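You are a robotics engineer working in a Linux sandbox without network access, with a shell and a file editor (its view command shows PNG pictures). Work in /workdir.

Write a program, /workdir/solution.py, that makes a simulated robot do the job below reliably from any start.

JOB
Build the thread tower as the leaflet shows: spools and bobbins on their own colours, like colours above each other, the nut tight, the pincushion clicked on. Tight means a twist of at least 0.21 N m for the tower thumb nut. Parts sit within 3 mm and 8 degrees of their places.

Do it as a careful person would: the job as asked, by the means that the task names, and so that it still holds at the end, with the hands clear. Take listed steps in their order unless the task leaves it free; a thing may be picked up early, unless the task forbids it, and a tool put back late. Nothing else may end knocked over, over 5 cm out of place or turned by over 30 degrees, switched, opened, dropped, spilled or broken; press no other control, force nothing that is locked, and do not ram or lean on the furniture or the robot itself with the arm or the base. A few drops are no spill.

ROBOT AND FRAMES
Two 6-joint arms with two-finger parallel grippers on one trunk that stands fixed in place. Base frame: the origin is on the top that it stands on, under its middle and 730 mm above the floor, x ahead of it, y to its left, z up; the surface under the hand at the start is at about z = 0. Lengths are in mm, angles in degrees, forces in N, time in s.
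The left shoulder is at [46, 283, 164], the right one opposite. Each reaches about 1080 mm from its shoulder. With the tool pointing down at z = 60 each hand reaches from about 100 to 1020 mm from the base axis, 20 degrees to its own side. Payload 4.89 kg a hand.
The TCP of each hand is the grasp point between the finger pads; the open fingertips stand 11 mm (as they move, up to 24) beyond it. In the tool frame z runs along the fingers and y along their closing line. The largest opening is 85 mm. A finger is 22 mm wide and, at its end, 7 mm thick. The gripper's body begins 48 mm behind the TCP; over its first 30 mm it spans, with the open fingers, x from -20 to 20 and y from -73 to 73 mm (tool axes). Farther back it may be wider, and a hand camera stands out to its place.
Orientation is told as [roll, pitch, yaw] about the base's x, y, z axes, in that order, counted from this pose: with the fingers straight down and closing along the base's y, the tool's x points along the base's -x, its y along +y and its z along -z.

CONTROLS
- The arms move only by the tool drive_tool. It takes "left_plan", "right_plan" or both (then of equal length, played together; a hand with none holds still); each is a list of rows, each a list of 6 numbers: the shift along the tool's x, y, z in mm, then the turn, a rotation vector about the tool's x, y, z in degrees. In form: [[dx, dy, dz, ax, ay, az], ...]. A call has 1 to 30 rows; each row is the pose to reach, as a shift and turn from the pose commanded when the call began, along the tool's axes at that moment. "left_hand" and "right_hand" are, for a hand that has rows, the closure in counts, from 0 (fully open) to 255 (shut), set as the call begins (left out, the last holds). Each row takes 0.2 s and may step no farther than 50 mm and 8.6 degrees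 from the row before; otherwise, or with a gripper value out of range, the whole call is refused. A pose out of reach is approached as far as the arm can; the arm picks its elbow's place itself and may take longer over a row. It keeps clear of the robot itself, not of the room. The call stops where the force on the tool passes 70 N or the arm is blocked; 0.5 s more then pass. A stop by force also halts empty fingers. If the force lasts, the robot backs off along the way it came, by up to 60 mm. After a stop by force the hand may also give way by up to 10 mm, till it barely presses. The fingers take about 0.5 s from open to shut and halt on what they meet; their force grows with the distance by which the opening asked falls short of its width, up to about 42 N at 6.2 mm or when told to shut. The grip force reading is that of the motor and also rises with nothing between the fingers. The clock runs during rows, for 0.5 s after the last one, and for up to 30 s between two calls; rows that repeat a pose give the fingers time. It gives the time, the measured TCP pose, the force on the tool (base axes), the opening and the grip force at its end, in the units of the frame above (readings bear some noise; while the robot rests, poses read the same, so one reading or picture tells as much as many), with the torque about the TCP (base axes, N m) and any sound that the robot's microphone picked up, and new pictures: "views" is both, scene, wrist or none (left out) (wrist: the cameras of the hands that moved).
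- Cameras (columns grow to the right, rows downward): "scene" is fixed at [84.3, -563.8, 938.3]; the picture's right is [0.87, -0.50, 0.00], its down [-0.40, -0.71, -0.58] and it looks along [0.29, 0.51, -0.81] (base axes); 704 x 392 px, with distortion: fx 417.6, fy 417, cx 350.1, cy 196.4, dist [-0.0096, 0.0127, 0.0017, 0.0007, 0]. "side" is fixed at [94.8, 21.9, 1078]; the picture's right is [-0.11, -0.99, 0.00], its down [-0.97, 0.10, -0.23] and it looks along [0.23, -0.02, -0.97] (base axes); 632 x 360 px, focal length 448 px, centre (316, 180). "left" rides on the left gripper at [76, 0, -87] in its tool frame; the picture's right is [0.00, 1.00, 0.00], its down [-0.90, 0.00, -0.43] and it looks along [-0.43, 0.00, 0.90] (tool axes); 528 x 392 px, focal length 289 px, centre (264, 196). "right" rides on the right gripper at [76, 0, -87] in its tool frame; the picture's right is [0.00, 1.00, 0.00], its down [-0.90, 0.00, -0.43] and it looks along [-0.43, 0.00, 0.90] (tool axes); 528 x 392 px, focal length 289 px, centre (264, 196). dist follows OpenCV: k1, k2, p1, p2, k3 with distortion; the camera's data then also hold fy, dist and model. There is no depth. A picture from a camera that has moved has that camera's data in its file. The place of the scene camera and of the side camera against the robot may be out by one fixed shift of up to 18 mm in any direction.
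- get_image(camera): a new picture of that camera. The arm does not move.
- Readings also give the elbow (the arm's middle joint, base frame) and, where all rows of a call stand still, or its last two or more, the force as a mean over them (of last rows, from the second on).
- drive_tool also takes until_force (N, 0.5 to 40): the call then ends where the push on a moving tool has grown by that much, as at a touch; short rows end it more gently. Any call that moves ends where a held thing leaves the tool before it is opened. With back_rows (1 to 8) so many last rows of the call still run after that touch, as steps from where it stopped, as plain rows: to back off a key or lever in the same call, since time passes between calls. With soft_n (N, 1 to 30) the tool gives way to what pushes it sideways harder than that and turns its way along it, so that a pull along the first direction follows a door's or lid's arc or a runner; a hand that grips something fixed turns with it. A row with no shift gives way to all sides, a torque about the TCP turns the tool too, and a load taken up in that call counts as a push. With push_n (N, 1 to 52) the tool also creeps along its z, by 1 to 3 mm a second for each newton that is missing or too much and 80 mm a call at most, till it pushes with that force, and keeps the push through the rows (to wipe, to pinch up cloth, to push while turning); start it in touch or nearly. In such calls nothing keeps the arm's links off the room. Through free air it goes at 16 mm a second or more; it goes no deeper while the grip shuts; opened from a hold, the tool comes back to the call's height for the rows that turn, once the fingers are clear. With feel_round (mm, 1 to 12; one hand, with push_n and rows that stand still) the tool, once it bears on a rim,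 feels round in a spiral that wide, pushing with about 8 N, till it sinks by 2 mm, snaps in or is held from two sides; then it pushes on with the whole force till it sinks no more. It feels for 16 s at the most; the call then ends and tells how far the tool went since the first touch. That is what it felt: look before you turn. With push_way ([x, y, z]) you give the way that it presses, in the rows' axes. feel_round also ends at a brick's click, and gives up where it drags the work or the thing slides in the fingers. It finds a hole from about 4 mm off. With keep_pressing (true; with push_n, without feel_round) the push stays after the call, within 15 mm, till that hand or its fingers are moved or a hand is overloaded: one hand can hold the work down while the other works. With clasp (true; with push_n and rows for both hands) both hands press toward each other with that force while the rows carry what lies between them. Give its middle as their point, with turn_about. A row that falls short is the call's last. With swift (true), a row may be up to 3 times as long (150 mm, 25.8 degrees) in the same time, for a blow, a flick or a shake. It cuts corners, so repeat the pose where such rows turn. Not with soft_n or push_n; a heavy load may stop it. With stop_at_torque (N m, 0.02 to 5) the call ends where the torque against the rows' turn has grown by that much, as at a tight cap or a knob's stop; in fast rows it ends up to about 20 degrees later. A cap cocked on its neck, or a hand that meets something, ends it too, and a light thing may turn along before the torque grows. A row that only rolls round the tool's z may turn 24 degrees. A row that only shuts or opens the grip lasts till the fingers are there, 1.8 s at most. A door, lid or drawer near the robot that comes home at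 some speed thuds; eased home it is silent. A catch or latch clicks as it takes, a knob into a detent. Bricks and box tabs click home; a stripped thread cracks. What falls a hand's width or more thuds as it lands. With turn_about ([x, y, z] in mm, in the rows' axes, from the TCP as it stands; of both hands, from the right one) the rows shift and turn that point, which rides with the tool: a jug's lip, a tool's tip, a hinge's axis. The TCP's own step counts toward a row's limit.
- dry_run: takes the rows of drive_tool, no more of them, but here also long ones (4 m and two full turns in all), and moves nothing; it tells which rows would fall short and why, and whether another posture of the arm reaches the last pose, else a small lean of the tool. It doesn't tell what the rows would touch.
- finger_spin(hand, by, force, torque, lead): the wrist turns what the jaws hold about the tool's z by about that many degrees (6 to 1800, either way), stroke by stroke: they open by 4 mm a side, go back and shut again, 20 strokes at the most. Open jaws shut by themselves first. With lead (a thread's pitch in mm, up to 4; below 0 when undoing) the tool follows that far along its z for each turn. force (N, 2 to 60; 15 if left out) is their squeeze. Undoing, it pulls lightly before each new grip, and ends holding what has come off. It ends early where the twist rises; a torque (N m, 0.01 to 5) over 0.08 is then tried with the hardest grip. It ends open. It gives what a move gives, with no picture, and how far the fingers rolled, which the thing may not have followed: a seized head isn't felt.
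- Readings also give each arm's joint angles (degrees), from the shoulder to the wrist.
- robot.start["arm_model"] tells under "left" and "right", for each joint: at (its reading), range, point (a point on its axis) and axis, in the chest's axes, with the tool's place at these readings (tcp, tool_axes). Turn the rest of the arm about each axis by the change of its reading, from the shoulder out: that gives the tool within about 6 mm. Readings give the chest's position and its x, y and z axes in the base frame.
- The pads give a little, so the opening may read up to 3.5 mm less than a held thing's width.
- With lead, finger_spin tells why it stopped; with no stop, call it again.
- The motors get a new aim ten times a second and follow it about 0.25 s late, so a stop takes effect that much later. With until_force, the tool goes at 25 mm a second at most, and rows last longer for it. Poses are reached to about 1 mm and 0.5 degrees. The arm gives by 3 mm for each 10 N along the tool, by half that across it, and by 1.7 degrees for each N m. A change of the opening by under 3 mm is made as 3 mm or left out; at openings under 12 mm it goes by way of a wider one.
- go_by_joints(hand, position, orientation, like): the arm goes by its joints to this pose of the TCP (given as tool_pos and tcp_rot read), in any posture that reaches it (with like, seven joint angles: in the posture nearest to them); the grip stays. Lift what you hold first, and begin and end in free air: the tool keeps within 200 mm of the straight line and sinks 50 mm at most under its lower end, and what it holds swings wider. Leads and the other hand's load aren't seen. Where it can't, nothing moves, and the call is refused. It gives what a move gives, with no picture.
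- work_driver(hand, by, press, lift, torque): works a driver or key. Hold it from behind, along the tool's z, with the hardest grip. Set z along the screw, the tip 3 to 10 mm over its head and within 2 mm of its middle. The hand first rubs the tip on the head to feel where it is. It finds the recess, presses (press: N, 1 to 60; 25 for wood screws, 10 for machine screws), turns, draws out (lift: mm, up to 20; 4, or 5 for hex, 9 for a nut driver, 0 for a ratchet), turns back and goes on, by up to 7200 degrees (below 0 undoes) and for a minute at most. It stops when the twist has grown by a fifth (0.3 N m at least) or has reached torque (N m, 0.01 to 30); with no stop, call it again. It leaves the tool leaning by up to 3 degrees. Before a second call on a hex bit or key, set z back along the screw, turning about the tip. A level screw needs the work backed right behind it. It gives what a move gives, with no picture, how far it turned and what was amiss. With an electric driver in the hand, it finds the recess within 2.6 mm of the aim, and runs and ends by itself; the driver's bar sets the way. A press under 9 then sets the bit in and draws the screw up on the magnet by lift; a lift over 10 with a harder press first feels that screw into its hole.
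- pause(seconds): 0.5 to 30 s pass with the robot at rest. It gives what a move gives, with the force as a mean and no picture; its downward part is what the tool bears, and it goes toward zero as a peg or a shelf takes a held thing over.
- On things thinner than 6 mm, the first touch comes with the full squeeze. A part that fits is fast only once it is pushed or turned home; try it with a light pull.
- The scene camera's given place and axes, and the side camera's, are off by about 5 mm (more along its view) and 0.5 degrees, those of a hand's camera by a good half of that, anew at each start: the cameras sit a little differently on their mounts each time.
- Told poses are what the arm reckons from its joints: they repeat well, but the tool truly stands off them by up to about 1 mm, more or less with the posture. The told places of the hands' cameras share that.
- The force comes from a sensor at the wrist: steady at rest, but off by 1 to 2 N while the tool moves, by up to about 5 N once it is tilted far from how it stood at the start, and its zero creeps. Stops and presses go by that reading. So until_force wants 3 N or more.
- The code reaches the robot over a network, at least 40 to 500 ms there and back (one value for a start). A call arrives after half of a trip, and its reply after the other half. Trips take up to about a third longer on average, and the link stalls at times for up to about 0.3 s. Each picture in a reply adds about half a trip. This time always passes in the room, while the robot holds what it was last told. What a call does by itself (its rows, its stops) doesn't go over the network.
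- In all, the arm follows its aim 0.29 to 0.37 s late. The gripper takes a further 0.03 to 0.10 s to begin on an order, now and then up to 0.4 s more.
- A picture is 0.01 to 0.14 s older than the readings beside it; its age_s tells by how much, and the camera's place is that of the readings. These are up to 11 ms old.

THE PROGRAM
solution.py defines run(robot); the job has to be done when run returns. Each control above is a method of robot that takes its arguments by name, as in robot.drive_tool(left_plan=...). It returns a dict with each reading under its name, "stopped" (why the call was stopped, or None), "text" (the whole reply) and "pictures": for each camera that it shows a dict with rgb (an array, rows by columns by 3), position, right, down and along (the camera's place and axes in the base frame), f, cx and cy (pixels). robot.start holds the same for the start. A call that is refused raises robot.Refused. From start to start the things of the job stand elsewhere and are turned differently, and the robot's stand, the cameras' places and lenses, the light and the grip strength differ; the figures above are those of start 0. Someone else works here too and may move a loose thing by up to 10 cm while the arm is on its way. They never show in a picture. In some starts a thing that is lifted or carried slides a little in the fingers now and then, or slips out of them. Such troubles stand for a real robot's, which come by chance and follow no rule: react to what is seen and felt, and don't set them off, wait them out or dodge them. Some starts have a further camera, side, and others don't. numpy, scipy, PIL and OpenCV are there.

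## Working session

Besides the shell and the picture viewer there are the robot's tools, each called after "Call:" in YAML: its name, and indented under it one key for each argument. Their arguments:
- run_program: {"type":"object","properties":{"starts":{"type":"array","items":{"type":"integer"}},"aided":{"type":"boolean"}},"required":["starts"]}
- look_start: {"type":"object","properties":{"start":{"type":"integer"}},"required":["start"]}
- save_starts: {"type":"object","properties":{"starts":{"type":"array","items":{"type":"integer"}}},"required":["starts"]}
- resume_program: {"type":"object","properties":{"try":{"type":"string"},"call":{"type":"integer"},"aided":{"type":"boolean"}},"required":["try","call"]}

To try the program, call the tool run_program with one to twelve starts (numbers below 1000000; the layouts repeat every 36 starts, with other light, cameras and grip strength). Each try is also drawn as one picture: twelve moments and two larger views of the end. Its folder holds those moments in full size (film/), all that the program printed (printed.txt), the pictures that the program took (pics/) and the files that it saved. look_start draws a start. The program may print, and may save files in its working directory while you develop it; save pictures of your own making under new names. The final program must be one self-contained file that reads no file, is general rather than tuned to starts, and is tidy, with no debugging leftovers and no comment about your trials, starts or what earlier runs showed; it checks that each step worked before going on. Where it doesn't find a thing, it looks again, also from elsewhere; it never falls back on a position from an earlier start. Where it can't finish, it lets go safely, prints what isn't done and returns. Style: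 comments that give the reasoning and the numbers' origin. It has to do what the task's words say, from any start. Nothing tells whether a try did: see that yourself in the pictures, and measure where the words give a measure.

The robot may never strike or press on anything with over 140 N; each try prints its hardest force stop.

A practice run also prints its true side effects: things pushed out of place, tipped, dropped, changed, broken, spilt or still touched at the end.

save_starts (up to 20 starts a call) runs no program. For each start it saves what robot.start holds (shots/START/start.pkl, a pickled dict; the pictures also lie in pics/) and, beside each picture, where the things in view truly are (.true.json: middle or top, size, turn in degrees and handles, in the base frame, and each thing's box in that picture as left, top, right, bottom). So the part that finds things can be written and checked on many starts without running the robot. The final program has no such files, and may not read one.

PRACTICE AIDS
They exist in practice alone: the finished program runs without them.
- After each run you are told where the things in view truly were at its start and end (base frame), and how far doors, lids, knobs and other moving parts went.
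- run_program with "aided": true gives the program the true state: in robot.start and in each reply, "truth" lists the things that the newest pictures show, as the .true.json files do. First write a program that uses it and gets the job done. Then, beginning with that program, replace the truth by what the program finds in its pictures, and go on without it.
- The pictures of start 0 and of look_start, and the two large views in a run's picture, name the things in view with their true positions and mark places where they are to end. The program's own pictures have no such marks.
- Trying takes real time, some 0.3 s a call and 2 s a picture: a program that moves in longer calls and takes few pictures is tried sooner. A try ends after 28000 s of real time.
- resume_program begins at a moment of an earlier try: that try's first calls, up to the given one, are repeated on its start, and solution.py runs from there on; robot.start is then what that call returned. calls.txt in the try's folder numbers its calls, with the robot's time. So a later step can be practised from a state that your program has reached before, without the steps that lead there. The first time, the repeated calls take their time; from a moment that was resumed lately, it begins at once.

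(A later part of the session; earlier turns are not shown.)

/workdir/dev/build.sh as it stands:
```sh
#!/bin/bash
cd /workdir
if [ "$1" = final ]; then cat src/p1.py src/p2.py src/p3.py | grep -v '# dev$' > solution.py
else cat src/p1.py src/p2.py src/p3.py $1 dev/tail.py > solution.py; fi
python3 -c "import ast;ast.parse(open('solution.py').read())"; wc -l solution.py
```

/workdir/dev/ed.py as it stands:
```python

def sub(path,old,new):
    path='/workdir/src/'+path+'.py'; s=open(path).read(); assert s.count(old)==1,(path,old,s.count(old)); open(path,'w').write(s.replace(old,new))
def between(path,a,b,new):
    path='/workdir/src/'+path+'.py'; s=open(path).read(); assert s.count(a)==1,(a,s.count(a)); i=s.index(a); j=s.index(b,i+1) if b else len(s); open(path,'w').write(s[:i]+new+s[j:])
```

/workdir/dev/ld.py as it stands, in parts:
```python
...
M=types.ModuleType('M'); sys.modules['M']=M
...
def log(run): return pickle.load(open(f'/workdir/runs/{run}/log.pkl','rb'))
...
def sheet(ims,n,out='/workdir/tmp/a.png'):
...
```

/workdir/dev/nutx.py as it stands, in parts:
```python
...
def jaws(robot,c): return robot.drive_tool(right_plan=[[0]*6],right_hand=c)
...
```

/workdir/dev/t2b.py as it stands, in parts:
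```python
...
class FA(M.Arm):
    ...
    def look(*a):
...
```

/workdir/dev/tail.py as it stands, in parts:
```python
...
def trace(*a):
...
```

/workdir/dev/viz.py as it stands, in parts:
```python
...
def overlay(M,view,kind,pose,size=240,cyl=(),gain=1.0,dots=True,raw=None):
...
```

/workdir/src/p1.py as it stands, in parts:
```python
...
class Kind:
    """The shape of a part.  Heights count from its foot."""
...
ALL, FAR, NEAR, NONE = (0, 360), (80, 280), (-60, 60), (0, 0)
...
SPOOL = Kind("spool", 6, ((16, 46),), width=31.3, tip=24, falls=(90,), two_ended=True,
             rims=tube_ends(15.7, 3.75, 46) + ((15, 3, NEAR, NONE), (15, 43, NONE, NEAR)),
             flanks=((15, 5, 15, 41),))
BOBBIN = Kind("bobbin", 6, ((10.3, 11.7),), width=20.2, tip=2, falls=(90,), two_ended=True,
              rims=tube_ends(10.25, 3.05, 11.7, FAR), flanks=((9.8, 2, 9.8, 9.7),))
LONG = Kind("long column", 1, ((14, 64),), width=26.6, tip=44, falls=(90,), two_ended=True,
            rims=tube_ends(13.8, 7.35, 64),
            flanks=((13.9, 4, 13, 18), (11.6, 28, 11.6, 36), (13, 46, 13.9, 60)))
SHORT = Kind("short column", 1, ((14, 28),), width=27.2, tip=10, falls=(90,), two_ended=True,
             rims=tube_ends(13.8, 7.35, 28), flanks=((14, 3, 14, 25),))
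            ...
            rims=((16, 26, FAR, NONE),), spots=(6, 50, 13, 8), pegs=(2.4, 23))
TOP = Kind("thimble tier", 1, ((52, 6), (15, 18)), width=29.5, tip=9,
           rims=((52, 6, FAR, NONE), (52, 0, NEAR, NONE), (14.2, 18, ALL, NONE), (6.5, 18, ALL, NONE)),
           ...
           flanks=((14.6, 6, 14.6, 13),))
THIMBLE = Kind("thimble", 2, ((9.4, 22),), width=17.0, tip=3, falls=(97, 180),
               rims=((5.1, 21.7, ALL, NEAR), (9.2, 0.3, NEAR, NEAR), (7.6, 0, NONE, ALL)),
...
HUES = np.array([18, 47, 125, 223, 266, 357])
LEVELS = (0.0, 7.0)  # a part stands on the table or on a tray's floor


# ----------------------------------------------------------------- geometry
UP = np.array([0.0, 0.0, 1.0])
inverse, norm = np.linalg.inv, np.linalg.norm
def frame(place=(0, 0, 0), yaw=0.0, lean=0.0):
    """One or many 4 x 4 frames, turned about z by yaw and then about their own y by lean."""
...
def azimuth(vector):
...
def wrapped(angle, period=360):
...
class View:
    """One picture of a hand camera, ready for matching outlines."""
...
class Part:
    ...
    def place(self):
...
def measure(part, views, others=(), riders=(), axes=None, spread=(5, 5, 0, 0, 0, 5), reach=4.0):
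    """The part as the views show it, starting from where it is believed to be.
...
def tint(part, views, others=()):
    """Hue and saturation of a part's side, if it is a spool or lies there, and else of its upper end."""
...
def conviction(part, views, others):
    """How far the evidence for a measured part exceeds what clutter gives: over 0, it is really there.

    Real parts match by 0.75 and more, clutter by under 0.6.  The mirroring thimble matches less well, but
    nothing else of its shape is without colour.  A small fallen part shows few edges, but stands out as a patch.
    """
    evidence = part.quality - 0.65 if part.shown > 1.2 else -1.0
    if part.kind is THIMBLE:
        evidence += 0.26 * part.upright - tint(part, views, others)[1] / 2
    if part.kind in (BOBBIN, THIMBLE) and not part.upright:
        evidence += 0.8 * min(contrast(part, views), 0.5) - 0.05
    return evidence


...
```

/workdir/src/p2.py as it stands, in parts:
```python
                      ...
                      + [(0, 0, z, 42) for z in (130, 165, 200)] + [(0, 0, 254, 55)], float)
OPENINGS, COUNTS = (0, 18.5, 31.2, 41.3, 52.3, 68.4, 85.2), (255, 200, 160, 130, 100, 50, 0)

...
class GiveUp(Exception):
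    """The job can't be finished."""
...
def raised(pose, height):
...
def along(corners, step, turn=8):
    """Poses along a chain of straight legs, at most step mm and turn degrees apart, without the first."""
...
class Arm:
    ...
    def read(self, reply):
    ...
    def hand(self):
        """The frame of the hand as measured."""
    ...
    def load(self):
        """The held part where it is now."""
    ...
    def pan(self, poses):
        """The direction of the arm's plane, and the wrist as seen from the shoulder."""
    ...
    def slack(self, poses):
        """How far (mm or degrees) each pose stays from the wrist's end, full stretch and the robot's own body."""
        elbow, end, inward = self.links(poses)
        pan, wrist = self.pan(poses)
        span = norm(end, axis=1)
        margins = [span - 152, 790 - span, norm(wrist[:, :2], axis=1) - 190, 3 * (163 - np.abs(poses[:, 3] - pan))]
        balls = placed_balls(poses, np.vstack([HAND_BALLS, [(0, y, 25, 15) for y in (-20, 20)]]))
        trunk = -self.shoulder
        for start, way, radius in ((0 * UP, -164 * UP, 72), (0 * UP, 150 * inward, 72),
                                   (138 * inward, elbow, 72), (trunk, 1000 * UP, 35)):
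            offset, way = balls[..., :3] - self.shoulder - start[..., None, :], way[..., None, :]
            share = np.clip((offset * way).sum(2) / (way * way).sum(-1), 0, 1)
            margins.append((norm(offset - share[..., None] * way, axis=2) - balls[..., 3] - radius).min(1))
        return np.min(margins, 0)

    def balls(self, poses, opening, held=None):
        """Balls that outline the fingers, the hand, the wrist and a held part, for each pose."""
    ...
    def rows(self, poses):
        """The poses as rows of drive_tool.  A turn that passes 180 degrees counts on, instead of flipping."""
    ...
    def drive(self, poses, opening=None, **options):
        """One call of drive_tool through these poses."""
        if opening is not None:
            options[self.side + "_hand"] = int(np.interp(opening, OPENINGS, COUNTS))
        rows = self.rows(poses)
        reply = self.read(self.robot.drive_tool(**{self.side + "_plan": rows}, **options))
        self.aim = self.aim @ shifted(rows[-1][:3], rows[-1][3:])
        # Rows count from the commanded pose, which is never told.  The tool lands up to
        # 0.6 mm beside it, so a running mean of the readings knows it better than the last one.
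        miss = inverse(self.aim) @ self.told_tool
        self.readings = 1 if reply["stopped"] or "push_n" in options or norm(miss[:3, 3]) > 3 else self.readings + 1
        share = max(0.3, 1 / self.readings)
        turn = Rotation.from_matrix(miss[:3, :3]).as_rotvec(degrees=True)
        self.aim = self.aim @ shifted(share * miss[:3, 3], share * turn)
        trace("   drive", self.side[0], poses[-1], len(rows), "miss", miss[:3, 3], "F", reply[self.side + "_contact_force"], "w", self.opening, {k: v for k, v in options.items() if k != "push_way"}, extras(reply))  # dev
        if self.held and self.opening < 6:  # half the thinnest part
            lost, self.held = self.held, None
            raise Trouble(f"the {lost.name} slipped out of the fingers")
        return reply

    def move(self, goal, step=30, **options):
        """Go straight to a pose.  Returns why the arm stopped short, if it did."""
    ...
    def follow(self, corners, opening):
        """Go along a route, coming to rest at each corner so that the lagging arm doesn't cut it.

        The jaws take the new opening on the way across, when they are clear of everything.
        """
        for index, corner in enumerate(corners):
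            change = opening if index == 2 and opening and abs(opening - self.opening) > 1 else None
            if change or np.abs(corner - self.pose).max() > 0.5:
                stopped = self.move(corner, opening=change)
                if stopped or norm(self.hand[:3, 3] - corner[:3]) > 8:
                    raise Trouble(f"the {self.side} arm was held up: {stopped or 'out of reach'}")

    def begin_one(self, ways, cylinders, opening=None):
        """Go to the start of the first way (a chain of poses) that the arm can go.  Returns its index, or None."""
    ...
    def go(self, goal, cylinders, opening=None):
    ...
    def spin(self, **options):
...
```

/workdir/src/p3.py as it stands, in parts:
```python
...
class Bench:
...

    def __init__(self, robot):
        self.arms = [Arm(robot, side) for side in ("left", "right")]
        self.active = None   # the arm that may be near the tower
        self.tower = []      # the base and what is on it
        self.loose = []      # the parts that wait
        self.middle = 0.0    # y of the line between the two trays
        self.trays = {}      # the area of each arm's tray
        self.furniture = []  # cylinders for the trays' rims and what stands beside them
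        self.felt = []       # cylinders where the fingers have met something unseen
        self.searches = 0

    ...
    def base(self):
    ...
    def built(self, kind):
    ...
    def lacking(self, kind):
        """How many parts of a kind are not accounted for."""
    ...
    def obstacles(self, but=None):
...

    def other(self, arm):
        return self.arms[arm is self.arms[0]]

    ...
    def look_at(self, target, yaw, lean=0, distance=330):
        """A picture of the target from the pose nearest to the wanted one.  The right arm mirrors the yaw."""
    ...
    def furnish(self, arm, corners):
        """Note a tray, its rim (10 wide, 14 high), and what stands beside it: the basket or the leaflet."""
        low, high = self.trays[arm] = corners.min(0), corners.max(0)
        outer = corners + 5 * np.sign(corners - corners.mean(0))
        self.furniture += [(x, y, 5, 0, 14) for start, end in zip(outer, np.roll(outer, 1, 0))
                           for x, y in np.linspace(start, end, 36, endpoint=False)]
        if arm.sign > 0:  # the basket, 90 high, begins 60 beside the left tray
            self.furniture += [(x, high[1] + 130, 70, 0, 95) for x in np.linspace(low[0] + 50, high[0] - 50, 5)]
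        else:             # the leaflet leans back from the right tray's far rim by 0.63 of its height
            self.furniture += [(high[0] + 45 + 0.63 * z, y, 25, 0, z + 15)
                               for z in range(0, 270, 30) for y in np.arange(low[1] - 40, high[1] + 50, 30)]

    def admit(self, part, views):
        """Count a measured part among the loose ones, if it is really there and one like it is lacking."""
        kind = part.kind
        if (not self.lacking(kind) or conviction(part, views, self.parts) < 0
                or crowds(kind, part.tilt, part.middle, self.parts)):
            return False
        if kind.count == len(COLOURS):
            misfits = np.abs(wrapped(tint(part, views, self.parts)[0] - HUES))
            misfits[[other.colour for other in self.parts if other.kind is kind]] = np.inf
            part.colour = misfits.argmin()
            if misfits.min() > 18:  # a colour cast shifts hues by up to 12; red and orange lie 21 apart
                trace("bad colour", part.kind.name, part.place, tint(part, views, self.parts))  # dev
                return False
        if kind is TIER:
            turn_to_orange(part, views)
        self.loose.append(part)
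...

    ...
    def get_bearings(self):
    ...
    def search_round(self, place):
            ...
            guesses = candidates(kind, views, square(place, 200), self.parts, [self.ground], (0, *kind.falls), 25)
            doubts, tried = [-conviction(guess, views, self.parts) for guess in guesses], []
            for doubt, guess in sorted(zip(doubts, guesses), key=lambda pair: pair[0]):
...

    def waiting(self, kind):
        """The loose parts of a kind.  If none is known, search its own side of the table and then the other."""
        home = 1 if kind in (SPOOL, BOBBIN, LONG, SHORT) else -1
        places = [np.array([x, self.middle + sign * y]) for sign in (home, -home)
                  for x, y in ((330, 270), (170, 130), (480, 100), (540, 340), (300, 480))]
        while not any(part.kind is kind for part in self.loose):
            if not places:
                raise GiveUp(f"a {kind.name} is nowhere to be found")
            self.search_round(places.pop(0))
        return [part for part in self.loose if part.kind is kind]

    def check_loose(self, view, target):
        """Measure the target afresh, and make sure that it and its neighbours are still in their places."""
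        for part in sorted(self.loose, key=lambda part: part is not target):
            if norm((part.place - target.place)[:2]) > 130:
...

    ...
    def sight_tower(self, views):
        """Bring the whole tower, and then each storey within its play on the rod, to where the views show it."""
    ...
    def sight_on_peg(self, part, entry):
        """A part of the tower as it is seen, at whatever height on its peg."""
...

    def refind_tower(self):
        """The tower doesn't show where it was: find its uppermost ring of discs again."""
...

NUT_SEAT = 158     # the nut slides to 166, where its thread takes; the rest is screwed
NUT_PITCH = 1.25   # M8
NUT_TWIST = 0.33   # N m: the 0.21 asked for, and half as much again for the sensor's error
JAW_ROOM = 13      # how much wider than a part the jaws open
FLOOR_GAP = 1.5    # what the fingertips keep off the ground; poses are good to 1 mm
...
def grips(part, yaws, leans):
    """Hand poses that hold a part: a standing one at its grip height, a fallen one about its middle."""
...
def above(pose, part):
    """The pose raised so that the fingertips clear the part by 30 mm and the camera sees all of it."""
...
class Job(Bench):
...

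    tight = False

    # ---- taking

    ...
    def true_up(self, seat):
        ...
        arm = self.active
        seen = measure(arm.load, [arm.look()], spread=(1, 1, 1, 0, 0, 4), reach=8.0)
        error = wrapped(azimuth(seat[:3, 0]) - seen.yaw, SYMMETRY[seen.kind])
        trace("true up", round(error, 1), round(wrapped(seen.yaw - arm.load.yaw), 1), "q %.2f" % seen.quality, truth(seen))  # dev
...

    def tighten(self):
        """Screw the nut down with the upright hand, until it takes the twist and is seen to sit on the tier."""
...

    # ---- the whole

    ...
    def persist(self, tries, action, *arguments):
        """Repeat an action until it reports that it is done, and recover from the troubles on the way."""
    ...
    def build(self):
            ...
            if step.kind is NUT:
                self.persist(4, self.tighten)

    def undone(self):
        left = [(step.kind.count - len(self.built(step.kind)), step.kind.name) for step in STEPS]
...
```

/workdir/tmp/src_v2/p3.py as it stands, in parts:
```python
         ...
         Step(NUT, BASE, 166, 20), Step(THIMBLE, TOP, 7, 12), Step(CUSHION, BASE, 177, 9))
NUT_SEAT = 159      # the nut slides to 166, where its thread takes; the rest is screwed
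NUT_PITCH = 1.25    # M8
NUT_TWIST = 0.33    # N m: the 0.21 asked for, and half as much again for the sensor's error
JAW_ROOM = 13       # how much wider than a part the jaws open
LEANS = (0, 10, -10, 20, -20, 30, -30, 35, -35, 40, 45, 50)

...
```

View /workdir/tmp/a.png

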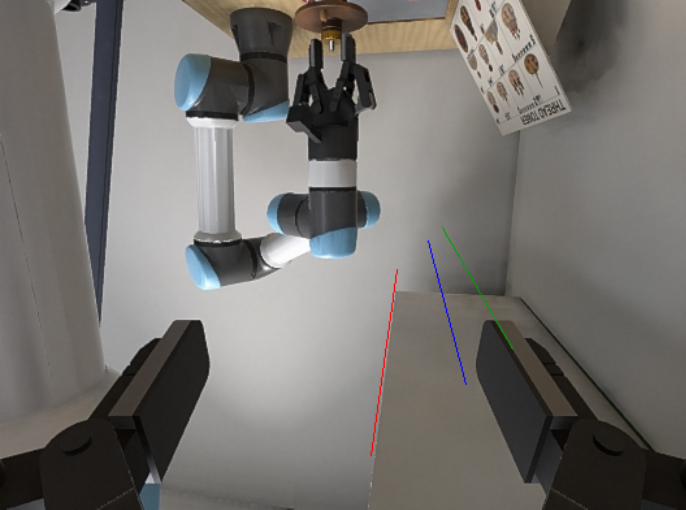

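```bash
cd /workdir && cat dev/viz.py | head -30; sed -n 1,40p dev/t2.py; grep -h -E " base (left|right)" runs/019_start*/trace.txt; grep -h "hold" runs/019_start*/trace.txt | sed 's/  */ /g' | awk 'NR%2==1{a=$0;next}{n=split(a,x," q ");m=split($0,y," q "); if (y[2]-x[2]>0.07) print substr($0,1,110), "| stayed", substr(x[2],1,4)}'
```

```text
import numpy as np, cv2
from v0 import sheet
def overlay(M,view,kind,pose,size=240,cyl=(),gain=1.0,dots=True,raw=None):
    e=M.outline(kind,M.apply(M.inverse(pose),view.eye)); P=M.apply(pose,e[0]); sh=view.shows(P,cyl)
    uv=view.pixels(M.apply(M.inverse(view.pose),P)); c=(uv.min(0)+uv.max(0))/2; h=np.ptp(uv,axis=0).max()*.65+4; k=size/2/h
    A=np.array([[-k,0,size/2+k*c[0]],[0,-k,size/2+k*c[1]]])
    src=view.rgb if raw is None else raw.astype(np.float32)
    im=np.clip(cv2.warpAffine(src,A,(size,size),flags=cv2.INTER_CUBIC)*gain,0,255).astype(np.uint8)[...,::-1].copy()
    if dots:
      for u,s in zip(uv,sh): cv2.circle(im,tuple(np.round(A@np.r_[u,1]).astype(int).tolist()),1,(0,255,255) if s else (0,0,255),-1)
    return im
import sys,time,glob; sys.path.insert(0,'/workdir/dev')
from ld import *
# replay the first look round of logged runs through the present Bench
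class FA(M.Arm):
    def __init__(s,side): s.side=side; s.sign=1 if side=='left' else -1; s.mount=np.eye(4); s.offset=np.zeros(3); s.heard=''; s.held=None
for d in sorted(sum((glob.glob(f'/workdir/runs/{a}') for a in sys.argv[1:]),[])):
    L=pickle.load(open(d+'/log.pkl','rb')); P=[x[2] for x in L if isinstance(x[2],dict) and x[2].get('pictures')][:16]; del L
    J=M.Job.__new__(M.Job); J.arms=[FA('left'),FA('right')]; J.active=None; J.tower=[]; J.loose=[]; J.trays={}; J.furniture=[]; J.park=lambda a:None
    def look(*a):
        o=P.pop(0); a=J.active; a.read(o); return M.View(o['pictures'][a.side],a)
    J.look_at=look; rej={}; adm=J.admit
    def admit(p,v):
        c=M.conviction(p,v,J.parts); cr=M.crowds(p.kind,0,p.middle,J.parts); r=adm(p,v)
        if not r and not cr: rej[p.kind.name]=max(rej.get(p.kind.name,-1),c)
        p.c=c; return r
    J.admit=admit
    try: J.get_bearings()
    except IndexError: print('MORE',[k.name for k in M.LOOSE_KINDS if J.lacking(k)])
    print(d[14:],'min conv',*['%.2f'%min([p.c for p in J.loose if p.kind is k] or [9]) for k in M.LOOSE_KINDS],'| worst clutter',*['%s %.2f'%x for x in sorted(rej.items(),key=lambda x:-x[1])[:3]])
  21.8 #14 base right [319.32 -38.45   0.  ] 30.1 0.9 [-1.14  2.38  0.97]
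  65.7 #40 base left [320.21 -40.21   0.  ] 30.03 0.92 [-0.09  1.21  4.44]
  21.1 #14 base right [305.01 -49.01   0.  ] 155.4 0.91 [-1.26  0.44 -0.18]
  63.1 #40 base left [304.64 -50.13   0.  ] -84.54 0.93 [-0.61 -0.63  3.96]
 311.2 #178 hold bobbin tier [ 0.04 -0.76 1.01] [-0. -0.02 -0.31] q 0.93 shown 0.68 TRUE [-1.6 -0.4 -0. ] tilt | stayed 0.85
 578.7 #335 hold thumb nut [-1.94 -0.95 3.79] [-0. 1.56 -0. ] q 0.93 shown 0.80  | stayed 0.75
 244.2 #149 hold red spool [-0.27 0.07 0.19] [-0. -0.78 -0. ] q 0.82 shown 0.83 TRUE [ 0.3 0.1 -0.1] tilt 0 | stayed 0.74
 394.6 #229 hold bobbin tier [ 0.03 -1.41 0.86] [ 0. 0.07 -0.33] q 0.74 shown 0.86 TRUE [-1. -0.6 0.2] tilt 0  | stayed 0.61
 727.6 #428 hold thumb nut [-3.99 -1.41 4.18] [-0. 2.45 -0. ] q 0.88 shown 0.78  | stayed 0.72
```

```bash
cd /workdir && cat >> dev/ld.py <<'E'
class FA(M.Arm):
    def __init__(s,side,start):
        s.side=side; s.sign=1 if side=='left' else -1; s.mount=np.eye(4); s.offset=np.zeros(3); s.heard=''; s.held=None
        s.shoulder=np.add(start["arm_model"][side]["point"][0], start["chest position"])
def bearings(L,hook=None):
    """Replay the first look round; returns the Job and a function giving the view of call i."""
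    P=[x[2] for x in L if isinstance(x[2],dict) and x[2].get('pictures')][:16]
    J=M.Job.__new__(M.Job); J.arms=[FA(s,L[0][2]) for s in ('left','right')]; J.active=None; J.tower=[]; J.loose=[]; J.trays={}; J.furniture=[]; J.felt=[]; J.searches=0; J.park=lambda a:None
    def mk(o):
        a=J.arms['right' in o['pictures']]; a.read(o); v=M.View(o['pictures'][a.side],a); v.raw=np.array(o['pictures'][a.side]['rgb']); v.truth=o.get('truth'); return v
    J.look_at=lambda *a: mk(P.pop(0))
    if hook: hook(J)
    try: J.get_bearings()
    except IndexError: print('MORE',[k.name for k in M.LOOSE_KINDS if J.lacking(k)])
    return J,lambda i: mk(L[i][2])
E
cat > dev/t5.py <<'E'
import sys; sys.path.insert(0,'/workdir/dev')
from ld import *
import dataclasses
L=log('019_start7'); J,V=bearings(L)
idx=[i for i,x in enumerate(L) if isinstance(x[2],dict) and x[2].get('pictures')]
nut=[p for p in J.loose if p.kind is M.NUT][0]
tray=[V(i) for i in idx[4:8]+[401,422]]
tow=[V(i) for i in (442,446,452,457)]
def K(r,h,lo):
    return dataclasses.replace(M.NUT,rims=((r,h,M.ALL,M.NEAR),(4,h,M.ALL,M.NONE),(r,lo,M.NEAR,M.ALL)),flanks=((r,lo+1,r,h-1),))
for name,vs,pose in (('tray',tray,nut.pose),('tower',tow,M.frame(J.base.place+158*M.UP)),('held',[V(428)],None)):
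    if pose is None:
        a=J.arms[1]; a.read(L[424][2]); rel=M.inverse(a.hand)@nut.pose; a.read(L[428][2]); pose=a.hand@rel
    res=sorted(((M.measure(M.Part(K(r,h,lo),pose),vs,spread=(2,2,0,0,0,0)).quality,r,h,lo) for r in (14.3,14.6,14.9) for h in (13,14,15,16,17) for lo in (4,5,6,7)),reverse=True)
    print(name,np.array(res[:6]).tolist())
    k=K(*res[0][1:]); p=M.measure(M.Part(k,pose),vs,spread=(2,2,0,0,0,0)); print(p.place-pose[:3,3])
    globals().setdefault('ims',[]).extend(overlay(M,v,k,p.pose,raw=v.raw,size=260) for v in vs[-4:])
sheet(ims,5)
E
python3 dev/t5.py | sed 's/\(\.[0-9][0-9]\)[0-9]*/\1/g'
```

```text
tray [[0.93, 14.9, 14.0, 5.0], [0.93, 14.9, 14.0, 4.0], [0.93, 14.6, 14.0, 4.0], [0.91, 14.6, 14.0, 5.0], [0.91, 14.9, 14.0, 6.0], [0.90, 14.6, 15.0, 4.0]]
[0.17 0.05 0.  ]
tower [[0.65, 14.9, 15.0, 5.0], [0.65, 14.6, 15.0, 4.0], [0.64, 14.9, 15.0, 4.0], [0.64, 14.9, 15.0, 6.0], [0.64, 14.6, 15.0, 5.0], [0.63, 14.9, 14.0, 4.0]]
[0.34 0.34 0.  ]
held [[0.87, 14.6, 15.0, 5.0], [0.87, 14.3, 16.0, 6.0], [0.86, 14.6, 14.0, 4.0], [0.84, 14.3, 15.0, 5.0], [0.84, 14.3, 17.0, 7.0], [0.84, 14.9, 14.0, 4.0]]
[1.82 0.26 0.  ]
```

View /workdir/tmp/a.png

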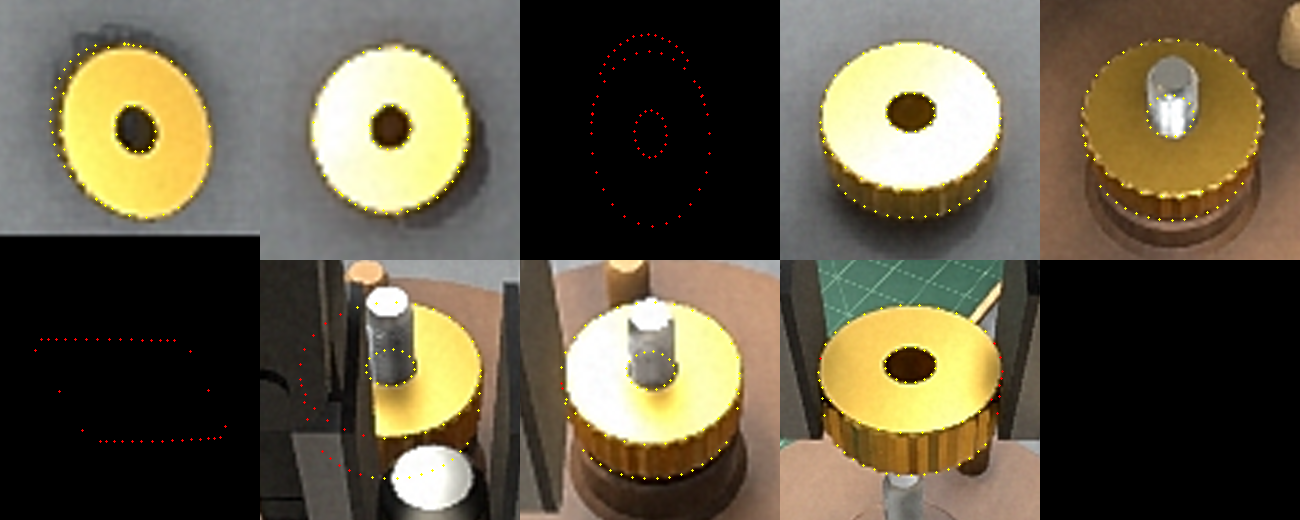

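```bash
cd /workdir && cat > dev/t6.py <<'E'
import sys; sys.path.insert(0,'/workdir/dev')
from ld import *
import dataclasses
L=log('019_start7'); J,V=bearings(L)
idx=[i for i,x in enumerate(L) if isinstance(x[2],dict) and x[2].get('pictures')]
seen={}
for i in idx:
    for x in L[i][2]['truth']: seen.setdefault((x['name'],round(x['centre'][2])),(i,x['centre'],x.get('size')))
for k,v in seen.items():
    if not any(w in k[0] for w in ('spool','bobbin','column')): print(k,v)
top=[p for p in J.loose if p.kind is M.TOP][0]
def K(R,a,r,h,b,p):
    return dataclasses.replace(M.TOP,rims=((R,a,M.FAR,M.NONE),(R,0,M.NEAR,M.NONE),(r,h,M.ALL,M.NONE),(b,h,M.ALL,M.NONE)),spots=(2,39,4.2,p))
ims=[]
for name,vs,pose in (('tray',[V(i) for i in idx[4:8]+[401]],top.pose),('tower',[V(i) for i in (414,417)],M.frame(J.base.place+140*M.UP,J.base.yaw))):
    x=np.array([52,6,14.2,18,6.5,18.]); f=lambda x:M.measure(M.Part(K(*x),pose),vs,spread=(2,2,0,0,0,3)); best=f(x).quality; print(name,best)
    for it in range(2):
        for j,s in enumerate((.4,1,.4,1,.4,1)):
            for d in (-2,-1,1,2):
                y=x.copy(); y[j]+=d*s; q=f(y).quality
                if q>best: best,x=q,y
    print(best,x); p=f(x); ims+=[overlay(M,v,p.kind,p.pose,raw=v.raw,size=400) for v in vs[-2:]]
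sheet(ims,4)
E
python3 dev/t6.py
```

```text
('thread tower base', 93) (5, [305.0, -50.0, 93.0], [200.0, 200.0, 186.0])
tray 0.8137329935688127
0.8453385896887841 [52.4  4.  14.2 17.   6.5 19. ]
tower 0.5750536436910431
0.6889618254805601 [52.   6.  15.  18.   6.1 21. ]
```

View /workdir/tmp/a.png

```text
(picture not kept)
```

```bash
cd /workdir && cp -r src tmp/src_v3 && python3 - <<'E'
import sys; sys.path.insert(0,'dev')
from ed import *
# ---- p1
between('p1','TOP = Kind(','THIMBLE = Kind(','''TOP = Kind("thimble tier", 1, ((52, 6), (15, 19)), width=29.5, tip=9,
           rims=((52, 6, FAR, NONE), (52, 0, NEAR, NONE), (14.4, 18, ALL, NONE), (6.5, 18, ALL, NONE)),
           spots=(2, 39, 4.2, 19), pegs=(4.5, 19))
NUT = Kind("thumb nut", 1, ((8.5, 4), (14.8, 14)), width=29.0, tip=3, falls=(90, 180),
           rims=((14.8, 14, ALL, NEAR), (4, 14, ALL, NONE), (14.8, 4, NEAR, ALL),
                 (8.5, 0, NONE, ALL), (4, 0, NONE, ALL)),
           flanks=((14.8, 5, 14.8, 13),))
''')
sub('p1','''        evidence += 0.26 * part.upright - tint(part, views, others)[1] / 2
''','''        saturation = tint(part, views, others)[1]
        evidence += 0.26 * part.upright - saturation * (0.5 if saturation < 0.5 else 1)
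''')
# ---- p2
sub('p2','''OPENINGS, COUNTS =''','''WALL, SHELF = 735, 700  # the wall stands at x = 750 and the shelf hangs at z = 725
OPENINGS, COUNTS =''')
sub('p2','''        """How far (mm or degrees) each pose stays from the wrist's end, full stretch and the robot's own body."""''',
'''        """How far (mm or degrees) each pose stays from the arm's limits, the robot's own body and the room."""''')
sub('p2','''        trunk = -self.shoulder
''','''        margins += [limit - (balls[..., axis] + balls[..., 3]).max(1) for axis, limit in ((0, WALL), (2, SHELF))]
        trunk = -self.shoulder
''')
sub('p2','''        rows = self.rows(poses)
        reply =''','''        rows = self.rows(poses)
        while norm(rows[0][3:]) > 8.5:  # a stop may have left the tool askew
            rows.insert(0, [0.7 * value for value in rows[0]])
        reply =''')
sub('p2','''                stopped = self.move(corner, opening=change)
                if stopped or norm(self.hand[:3, 3] - corner[:3]) > 8:
''','''                stopped = self.move(corner, opening=change)
                if not stopped and norm(self.hand[:3, 3] - corner[:3]) > 4:
                    stopped = self.move(corner)
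                if stopped or norm(self.hand[:3, 3] - corner[:3]) > 8:
''')
# ---- p3
sub('p3','''    def other(self, arm):''','''    def open_ground(self, place):
        """Whether a part can be there: on the table, but not in the basket, the leaflet's pictures or the robot."""
        taken = [(*arm.shoulder[:2], 70) for arm in self.arms] + [(0, 0, 50)]
        taken += [(x, y, radius) for x, y, radius, _, top in self.furniture if top > RIM_TOP]
        on_table = 0 < place[0] < 700 and abs(place[1]) < 700
        return on_table and all(norm(place[:2] - (x, y)) > radius for x, y, radius in taken)

    def other(self, arm):''')
sub('p3','''        """Note a tray, its rim (10 wide, 14 high), and''','''        """Note a tray, its rim (10 wide), and''')
sub('p3','(x, y, 5, 0, 14) for start','(x, y, 5, 0, RIM_TOP) for start')
sub('p1','''on a tray's floor
''','''on a tray's floor
RIM_TOP = 14.0       # of a tray
''')
sub('p3','''        if (not self.lacking(kind) or conviction(part, views, self.parts) < 0
''','''        if (not self.lacking(kind) or not self.open_ground(part.middle) or conviction(part, views, self.parts) < 0
''')
sub('p3','''            doubts, tried = [-conviction''','''            guesses = [guess for guess in guesses if self.open_ground(guess.middle)]
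            doubts, tried = [-conviction''')
between('p3','    def waiting(self, kind):','    def check_loose','''    def waiting(self, kind):
        """The loose parts of a kind.  If none is known, go over both trays again, and then over the whole table."""
        arms = self.arms if kind in (SPOOL, BOBBIN, LONG, SHORT) else self.arms[::-1]
        searches = [(self.survey, arm) for arm in arms]
        searches += [(self.search_round, np.array([x, self.middle + arm.sign * y])) for arm in arms
                     for x, y in ((330, 270), (170, 130), (480, 100), (540, 340), (300, 480))]
        while not any(part.kind is kind for part in self.loose):
            if not searches:
                raise GiveUp(f"a {kind.name} is nowhere to be found")
            search, where = searches.pop(0)
            search(where)
        return [part for part in self.loose if part.kind is kind]

''')
between('p3','''        seen = measure(arm.load, [arm.look()], spread=(1, 1, 1, 0, 0, 4), reach=8.0)''','        error = wrapped(azimuth(seat','''        views, load = [arm.look()], arm.load
        seen = max((measure(Part(load.kind, load.pose @ frame(yaw=turn)), views, spread=(2, 2, 2, 1, 1, 2), reach=8.0)
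                    for turn in range(-9, 10, 3)), key=lambda seen: seen.quality)
''')
between('p3','NUT_SEAT = 158','JAW_ROOM =','''NUT_SEAT = 159     # the nut slides to 166, where its thread takes; the rest is screwed
NUT_PITCH = 1.25   # M8
NUT_RUN = 1980     # it turns freely for just under six turns; this is five and a half
NUT_TWIST = 0.3    # N m: the 0.21 asked for, and a margin; the reading wavers by 0.06
''')
sub('p3','''    tight = False

''','''    def __init__(self, robot):
        super().__init__(robot)
        self.nut_run = NUT_RUN  # what is left of it
        self.tight = False

''')
between('p3','    def tighten(self):','    # ---- the whole','''    def twist(self, start):
        """One slow stroke of a sixth of a turn with the hardest grip.  Returns whether the nut took the twist."""
        arm, stroke = self.active, np.array([0, 0, -NUT_PITCH / 6, -60, 0])
        arm.move(start)
        arm.jaws(0)
        taken = abs(arm.opening - NUT.width) < 3 and "torque grew" in str(
            arm.drive(along([start, start + stroke], 1, 2.001), stop_at_torque=NUT_TWIST)["stopped"])
        if taken:  # after a stop the arm swings back a little, and the nut with it
            arm.move(arm.pose + stroke / 20)
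        arm.jaws(NUT.width + JAW_ROOM)
        return taken

    def tighten(self):
        """Screw the nut down with the upright hand, until it takes the twist and is seen to sit on the tier.

        Quick strokes stop short of the seat: meeting it at speed jolts the tower, and bobbins may jump off.
        """
        nut, arm = self.built(NUT)[0], self.active
        # The hand sinks up to 3 mm more than the nut, and must not reach the tier's hub.
        grip = raised(grips(nut, [0.0], 0)[0], 3)
        grip[3] = arm.pan(grip)[0] + 60
        arm.go(above(grip, nut), self.obstacles(), NUT.width + JAW_ROOM)
        if measure(nut, [arm.look()], self.tower).quality < 0.35:
            self.refind_tower()
            return False
        arm.move(grip, step=5, until_force=8)
        for _ in range(3):  # a call makes two and a half turns or more
            if self.nut_run > 30:
                reply = arm.spin(by=min(self.nut_run, 1800), lead=NUT_PITCH, torque=NUT_TWIST)
                self.nut_run = 0 if reply["stopped"] else self.nut_run - reply["fingers rolled"]
        nut.pose[2, 3] = NUT_SEAT
        start = np.r_[arm.pose[:2], grips(nut, [0.0], 0)[0, 2] + 2, grip[3] - 60, 0]
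        taken = any(self.twist(start) for _ in range(8))
        arm.move(above(arm.pose, nut), step=15)
        seen = self.sight_on_peg(nut, 8)
        trace("seat", nut.name, seen.place - nut.place, "q %.2f shown %.2f" % (seen.quality, seen.shown))  # dev
        nut.pose[2, 3] = seen.place[2]
        self.tight = taken and seen.place[2] < NUT_SEAT + 2
        return self.tight

''')
sub('p3','''    def refind_tower(self):''','''    def review(self):
        """Look at the tower from all round, and strike off the parts that are seen to have left their pegs."""
        views = [self.look_at(self.base.place + 90 * UP, yaw, -10, 300) for yaw in (90, 0, -90, -180)]
        if not self.sight_tower(views):
            return
        for part in [part for part in self.tower if part.kind.count > 1]:
            seen = measure(part, views, self.tower, spread=(1, 1, 0, 0, 0, 0))
            trace("review", part.name, seen.place - part.place, "q %.2f shown %.2f" % (seen.quality, seen.shown))  # dev
            if seen.shown > 0.6 and seen.quality < 0.3:
                self.tower.remove(part)

    def refind_tower(self):''')
sub('p3','''                self.persist(4, self.tighten)
''','''                self.persist(4, self.tighten)
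        self.review()
''')
E
dev/build.sh
```

```text
1670 solution.py
```

Call:
run_program:
  starts: [7,11,13,8]
  aided: true

```text
start 7: the program ran to its end; ended at 912 s after 467 calls; force stops 0; side effects: none; picture: runs/030_start7/film.png
truly, at the start (base frame, mm): thread tower base middle [305.0, -50.0, 93.0], turned -85.0 degrees; wooden spool middle [422.0, 326.0, 30.0], turned -90.0 degrees; matching bobbin middle [231.0, 319.0, 13.0], turned -178.0 degrees; wooden spool middle [407.0, 205.0, 30.0], turned -19.0 degrees; matching bobbin middle [296.0, 260.0, 13.0], turned -90.0 degrees; wooden spool middle [494.0, 194.0, 23.0], turned -82.0 degrees; matching bobbin middle [299.0, 204.0, 13.0], turned -140.0 degrees; wooden spool middle [310.0, 310.0, 30.0], turned 19.0 degrees; matching bobbin middle [494.0, 265.0, 6.0], turned 139.0 degrees; wooden spool middle [422.0, 260.0, 30.0], turned -90.0 degrees; matching bobbin middle [222.0, 172.0, 13.0], turned -17.0 degrees; wooden spool middle [358.0, 194.0, 30.0], turned -90.0 degrees; matching bobbin middle [248.0, 231.0, 13.0], turned 111.0 degrees; long column middle [436.0, 137.0, 39.0], turned -63.0 degrees; short column middle [364.0, 118.0, 21.0], turned -164.0 degrees; bobbin tier middle [412.0, -382.0, 20.0], turned -90.0 degrees
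truly, at the end (base frame, mm): thread tower base middle [305.0, -50.0, 93.0], turned -85.0 degrees; wooden spool middle [249.0, -90.0, 45.0], turned -91.0 degrees; matching bobbin middle [265.0, -79.0, 100.0], turned 121.0 degrees; wooden spool middle [311.0, -120.0, 45.0], turned -18.0 degrees; matching bobbin middle [310.0, -99.0, 100.0], turned -89.0 degrees; wooden spool middle [369.0, -79.0, 45.0], turned -87.0 degrees; matching bobbin middle [350.0, -71.0, 100.0], turned -140.0 degrees; wooden spool middle [362.0, -9.0, 45.0], turned 10.0 degrees; matching bobbin middle [345.0, -21.0, 100.0], turned 139.0 degrees; wooden spool middle [299.0, 19.0, 45.0], turned -93.0 degrees; matching bobbin middle [300.0, -1.0, 100.0], turned -40.0 degrees; wooden spool middle [242.0, -21.0, 45.0], turned -89.0 degrees; matching bobbin middle [259.0, -29.0, 100.0], turned 110.0 degrees; long column middle [305.0, -50.0, 54.0], turned -64.0 degrees; short column middle [305.0, -50.0, 126.0], turned -164.0 degrees; bobbin tier middle [305.0, -50.0, 99.0], turned -85.0 degrees
Trouble: the blue bobbin has been moved.
The thread tower is built.

start 11: the program ran to its end; ended at 849 s after 484 calls; force stops 0; side effects: none; picture: runs/030_start11/film.png
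truly, at the start (base frame, mm): thread tower base middle [298.0, 16.0, 93.0], turned 81.0 degrees; wooden spool middle [358.0, 390.0, 30.0], turned -90.0 degrees; matching bobbin middle [174.0, 324.0, 13.0], turned -90.0 degrees; wooden spool middle [303.0, 376.0, 30.0], turned 157.0 degrees; matching bobbin middle [293.0, 240.0, 13.0], turned 149.0 degrees; wooden spool middle [358.0, 258.0, 30.0], turned -90.0 degrees; matching bobbin middle [174.0, 390.0, 13.0], turned -90.0 degrees; wooden spool middle [294.0, 324.0, 30.0], turned -90.0 degrees; matching bobbin middle [423.0, 296.0, 6.0], turned -9.0 degrees; wooden spool middle [346.0, 310.0, 30.0], turned 57.0 degrees; matching bobbin middle [413.0, 239.0, 6.0], turned -2.0 degrees; wooden spool middle [225.0, 272.0, 30.0], turned -152.0 degrees; matching bobbin middle [432.0, 376.0, 6.0], turned -113.0 degrees; long column middle [362.0, 184.0, 39.0], turned -114.0 degrees; short column middle [278.0, 196.0, 21.0], turned -90.0 degrees; bobbin tier middle [362.0, -332.0, 20.0], turned -90.0 degrees
truly, at the end (base frame, mm): thread tower base middle [298.0, 16.0, 93.0], turned 81.0 degrees; wooden spool middle [363.0, 41.0, 45.0], turned -90.0 degrees; matching bobbin middle [346.0, 33.0, 100.0], turned -35.0 degrees; wooden spool middle [310.0, 85.0, 45.0], turned 161.0 degrees; matching bobbin middle [307.0, 64.0, 100.0], turned 150.0 degrees; wooden spool middle [244.0, 60.0, 45.0], turned -90.0 degrees; matching bobbin middle [261.0, 48.0, 100.0], turned -15.0 degrees; wooden spool middle [233.0, -9.0, 45.0], turned -90.0 degrees; matching bobbin middle [251.0, 0.0, 100.0], turned -9.0 degrees; wooden spool middle [287.0, -53.0, 45.0], turned 53.0 degrees; matching bobbin middle [289.0, -34.0, 100.0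], turned 43.0 degrees; wooden spool middle [352.0, -28.0, 45.0], turned -126.0 degrees; matching bobbin middle [336.0, -17.0, 100.0], turned -114.0 degrees; long column middle [298.0, 16.0, 54.0], turned -114.0 degrees; short column middle [298.0, 16.0, 126.0], turned -90.0 degrees; bobbin tier middle [298.0, 16.0, 99.0], turned 79.0 degrees
Trouble: the purple spool has been moved.
The thread tower is built.

start 13: the program ran to its end; ended at 866 s after 445 calls; force stops 0; side effects: none; picture: runs/030_start13/film.png
truly, at the start (base frame, mm): thread tower base middle [336.0, -42.0, 93.0], turned 5.0 degrees; wooden spool middle [416.0, 296.0, 30.0], turned 167.0 degrees; matching bobbin middle [332.0, 270.0, 13.0], turned 4.0 degrees; wooden spool middle [310.0, 322.0, 30.0], turned 26.0 degrees; matching bobbin middle [296.0, 260.0, 13.0], turned -90.0 degrees; wooden spool middle [422.0, 194.0, 30.0], turned -90.0 degrees; matching bobbin middle [483.0, 258.0, 6.0], turned 121.0 degrees; wooden spool middle [378.0, 248.0, 30.0], turned 2.0 degrees; matching bobbin middle [296.0, 194.0, 13.0], turned -90.0 degrees; wooden spool middle [250.0, 322.0, 30.0], turned 130.0 degrees; matching bobbin middle [355.0, 205.0, 13.0], turned 145.0 degrees; wooden spool middle [489.0, 159.0, 23.0], turned 94.0 degrees; matching bobbin middle [343.0, 165.0, 13.0], turned 21.0 degrees; long column middle [415.0, 132.0, 39.0], turned -90.0 degrees; short column middle [310.0, 124.0, 21.0], turned 81.0 degrees; bobbin tier middle [412.0, -382.0, 20.0], turned -90.0 degrees
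truly, at the end (base frame, mm): thread tower base middle [336.0, -42.0, 93.0], turned 5.0 degrees; wooden spool middle [376.0, -100.0, 45.0], turned 171.0 degrees; matching bobbin middle [364.0, -83.0, 100.0], turned 23.0 degrees; wooden spool middle [407.0, -37.0, 45.0], turned 26.0 degrees; matching bobbin middle [386.0, -39.0, 100.0], turned -85.0 degrees; wooden spool middle [367.0, 21.0, 45.0], turned -110.0 degrees; matching bobbin middle [358.0, 3.0, 100.0], turned 135.0 degrees; wooden spool middle [296.0, 15.0, 45.0], turned 0.0 degrees; matching bobbin middle [308.0, -1.0, 100.0], turned -90.0 degrees; wooden spool middle [266.0, -48.0, 45.0], turned 85.0 degrees; matching bobbin middle [287.0, -46.0, 100.0], turned 145.0 degrees; wooden spool middle [306.0, -105.0, 45.0], turned 93.0 degrees; matching bobbin middle [314.0, -87.0, 100.0], turned 25.0 degrees; long column middle [336.0, -42.0, 54.0], turned -90.0 degrees; short column middle [336.0, -42.0, 126.0], turned 86.0 degrees; bobbin tier middle [336.0, -42.0, 99.0], turned 4.0 degrees
The thread tower is built.

start 8: the program ran to its end; ended at 822 s after 430 calls; force stops 0; side effects: none; picture: runs/030_start8/film.png
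truly, at the start (base frame, mm): thread tower base middle [215.0, -36.0, 93.0], turned -85.0 degrees; wooden spool middle [422.0, 326.0, 30.0], turned -90.0 degrees; matching bobbin middle [241.0, 176.0, 13.0], turned -76.0 degrees; wooden spool middle [474.0, 294.0, 23.0], turned 87.0 degrees; matching bobbin middle [310.0, 247.0, 13.0], turned -105.0 degrees; wooden spool middle [493.0, 231.0, 23.0], turned -45.0 degrees; matching bobbin middle [274.0, 292.0, 13.0], turned 92.0 degrees; wooden spool middle [373.0, 287.0, 30.0], turned 174.0 degrees; matching bobbin middle [224.0, 328.0, 13.0], turned -110.0 degrees; wooden spool middle [335.0, 196.0, 30.0], turned -153.0 degrees; matching bobbin middle [228.0, 219.0, 13.0], turned 11.0 degrees; wooden spool middle [398.0, 186.0, 30.0], turned -1.0 degrees; matching bobbin middle [231.0, 276.0, 13.0], turned 130.0 degrees; long column middle [415.0, 132.0, 39.0], turned -90.0 degrees; short column middle [342.0, 132.0, 21.0], turned -90.0 degrees; bobbin tier middle [412.0, -382.0, 20.0], turned -90.0 degrees
truly, at the end (base frame, mm): thread tower base middle [215.0, -36.0, 93.0], turned -85.0 degrees; wooden spool middle [158.0, -77.0, 45.0], turned -91.0 degrees; matching bobbin middle [174.0, -64.0, 100.0], turned -86.0 degrees; wooden spool middle [221.0, -106.0, 45.0], turned 79.0 degrees; matching bobbin middle [219.0, -87.0, 100.0], turned -105.0 degrees; wooden spool middle [279.0, -65.0, 45.0], turned -45.0 degrees; matching bobbin middle [260.0, -58.0, 100.0], turned 91.0 degrees; wooden spool middle [273.0, 4.0, 45.0], turned 170.0 degrees; matching bobbin middle [257.0, -8.0, 100.0], turned -110.0 degrees; wooden spool middle [209.0, 33.0, 45.0], turned -153.0 degrees; matching bobbin middle [212.0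, 13.0, 100.0], turned 74.0 degrees; wooden spool middle [152.0, -7.0, 45.0], turned 0.0 degrees; matching bobbin middle [170.0, -15.0, 100.0], turned -160.0 degrees; long column middle [215.0, -36.0, 54.0], turned -91.0 degrees; short column middle [216.0, -37.0, 126.0], turned -92.0 degrees; bobbin tier middle [215.0, -36.0, 99.0], turned -86.0 degrees
The thread tower is built.
```

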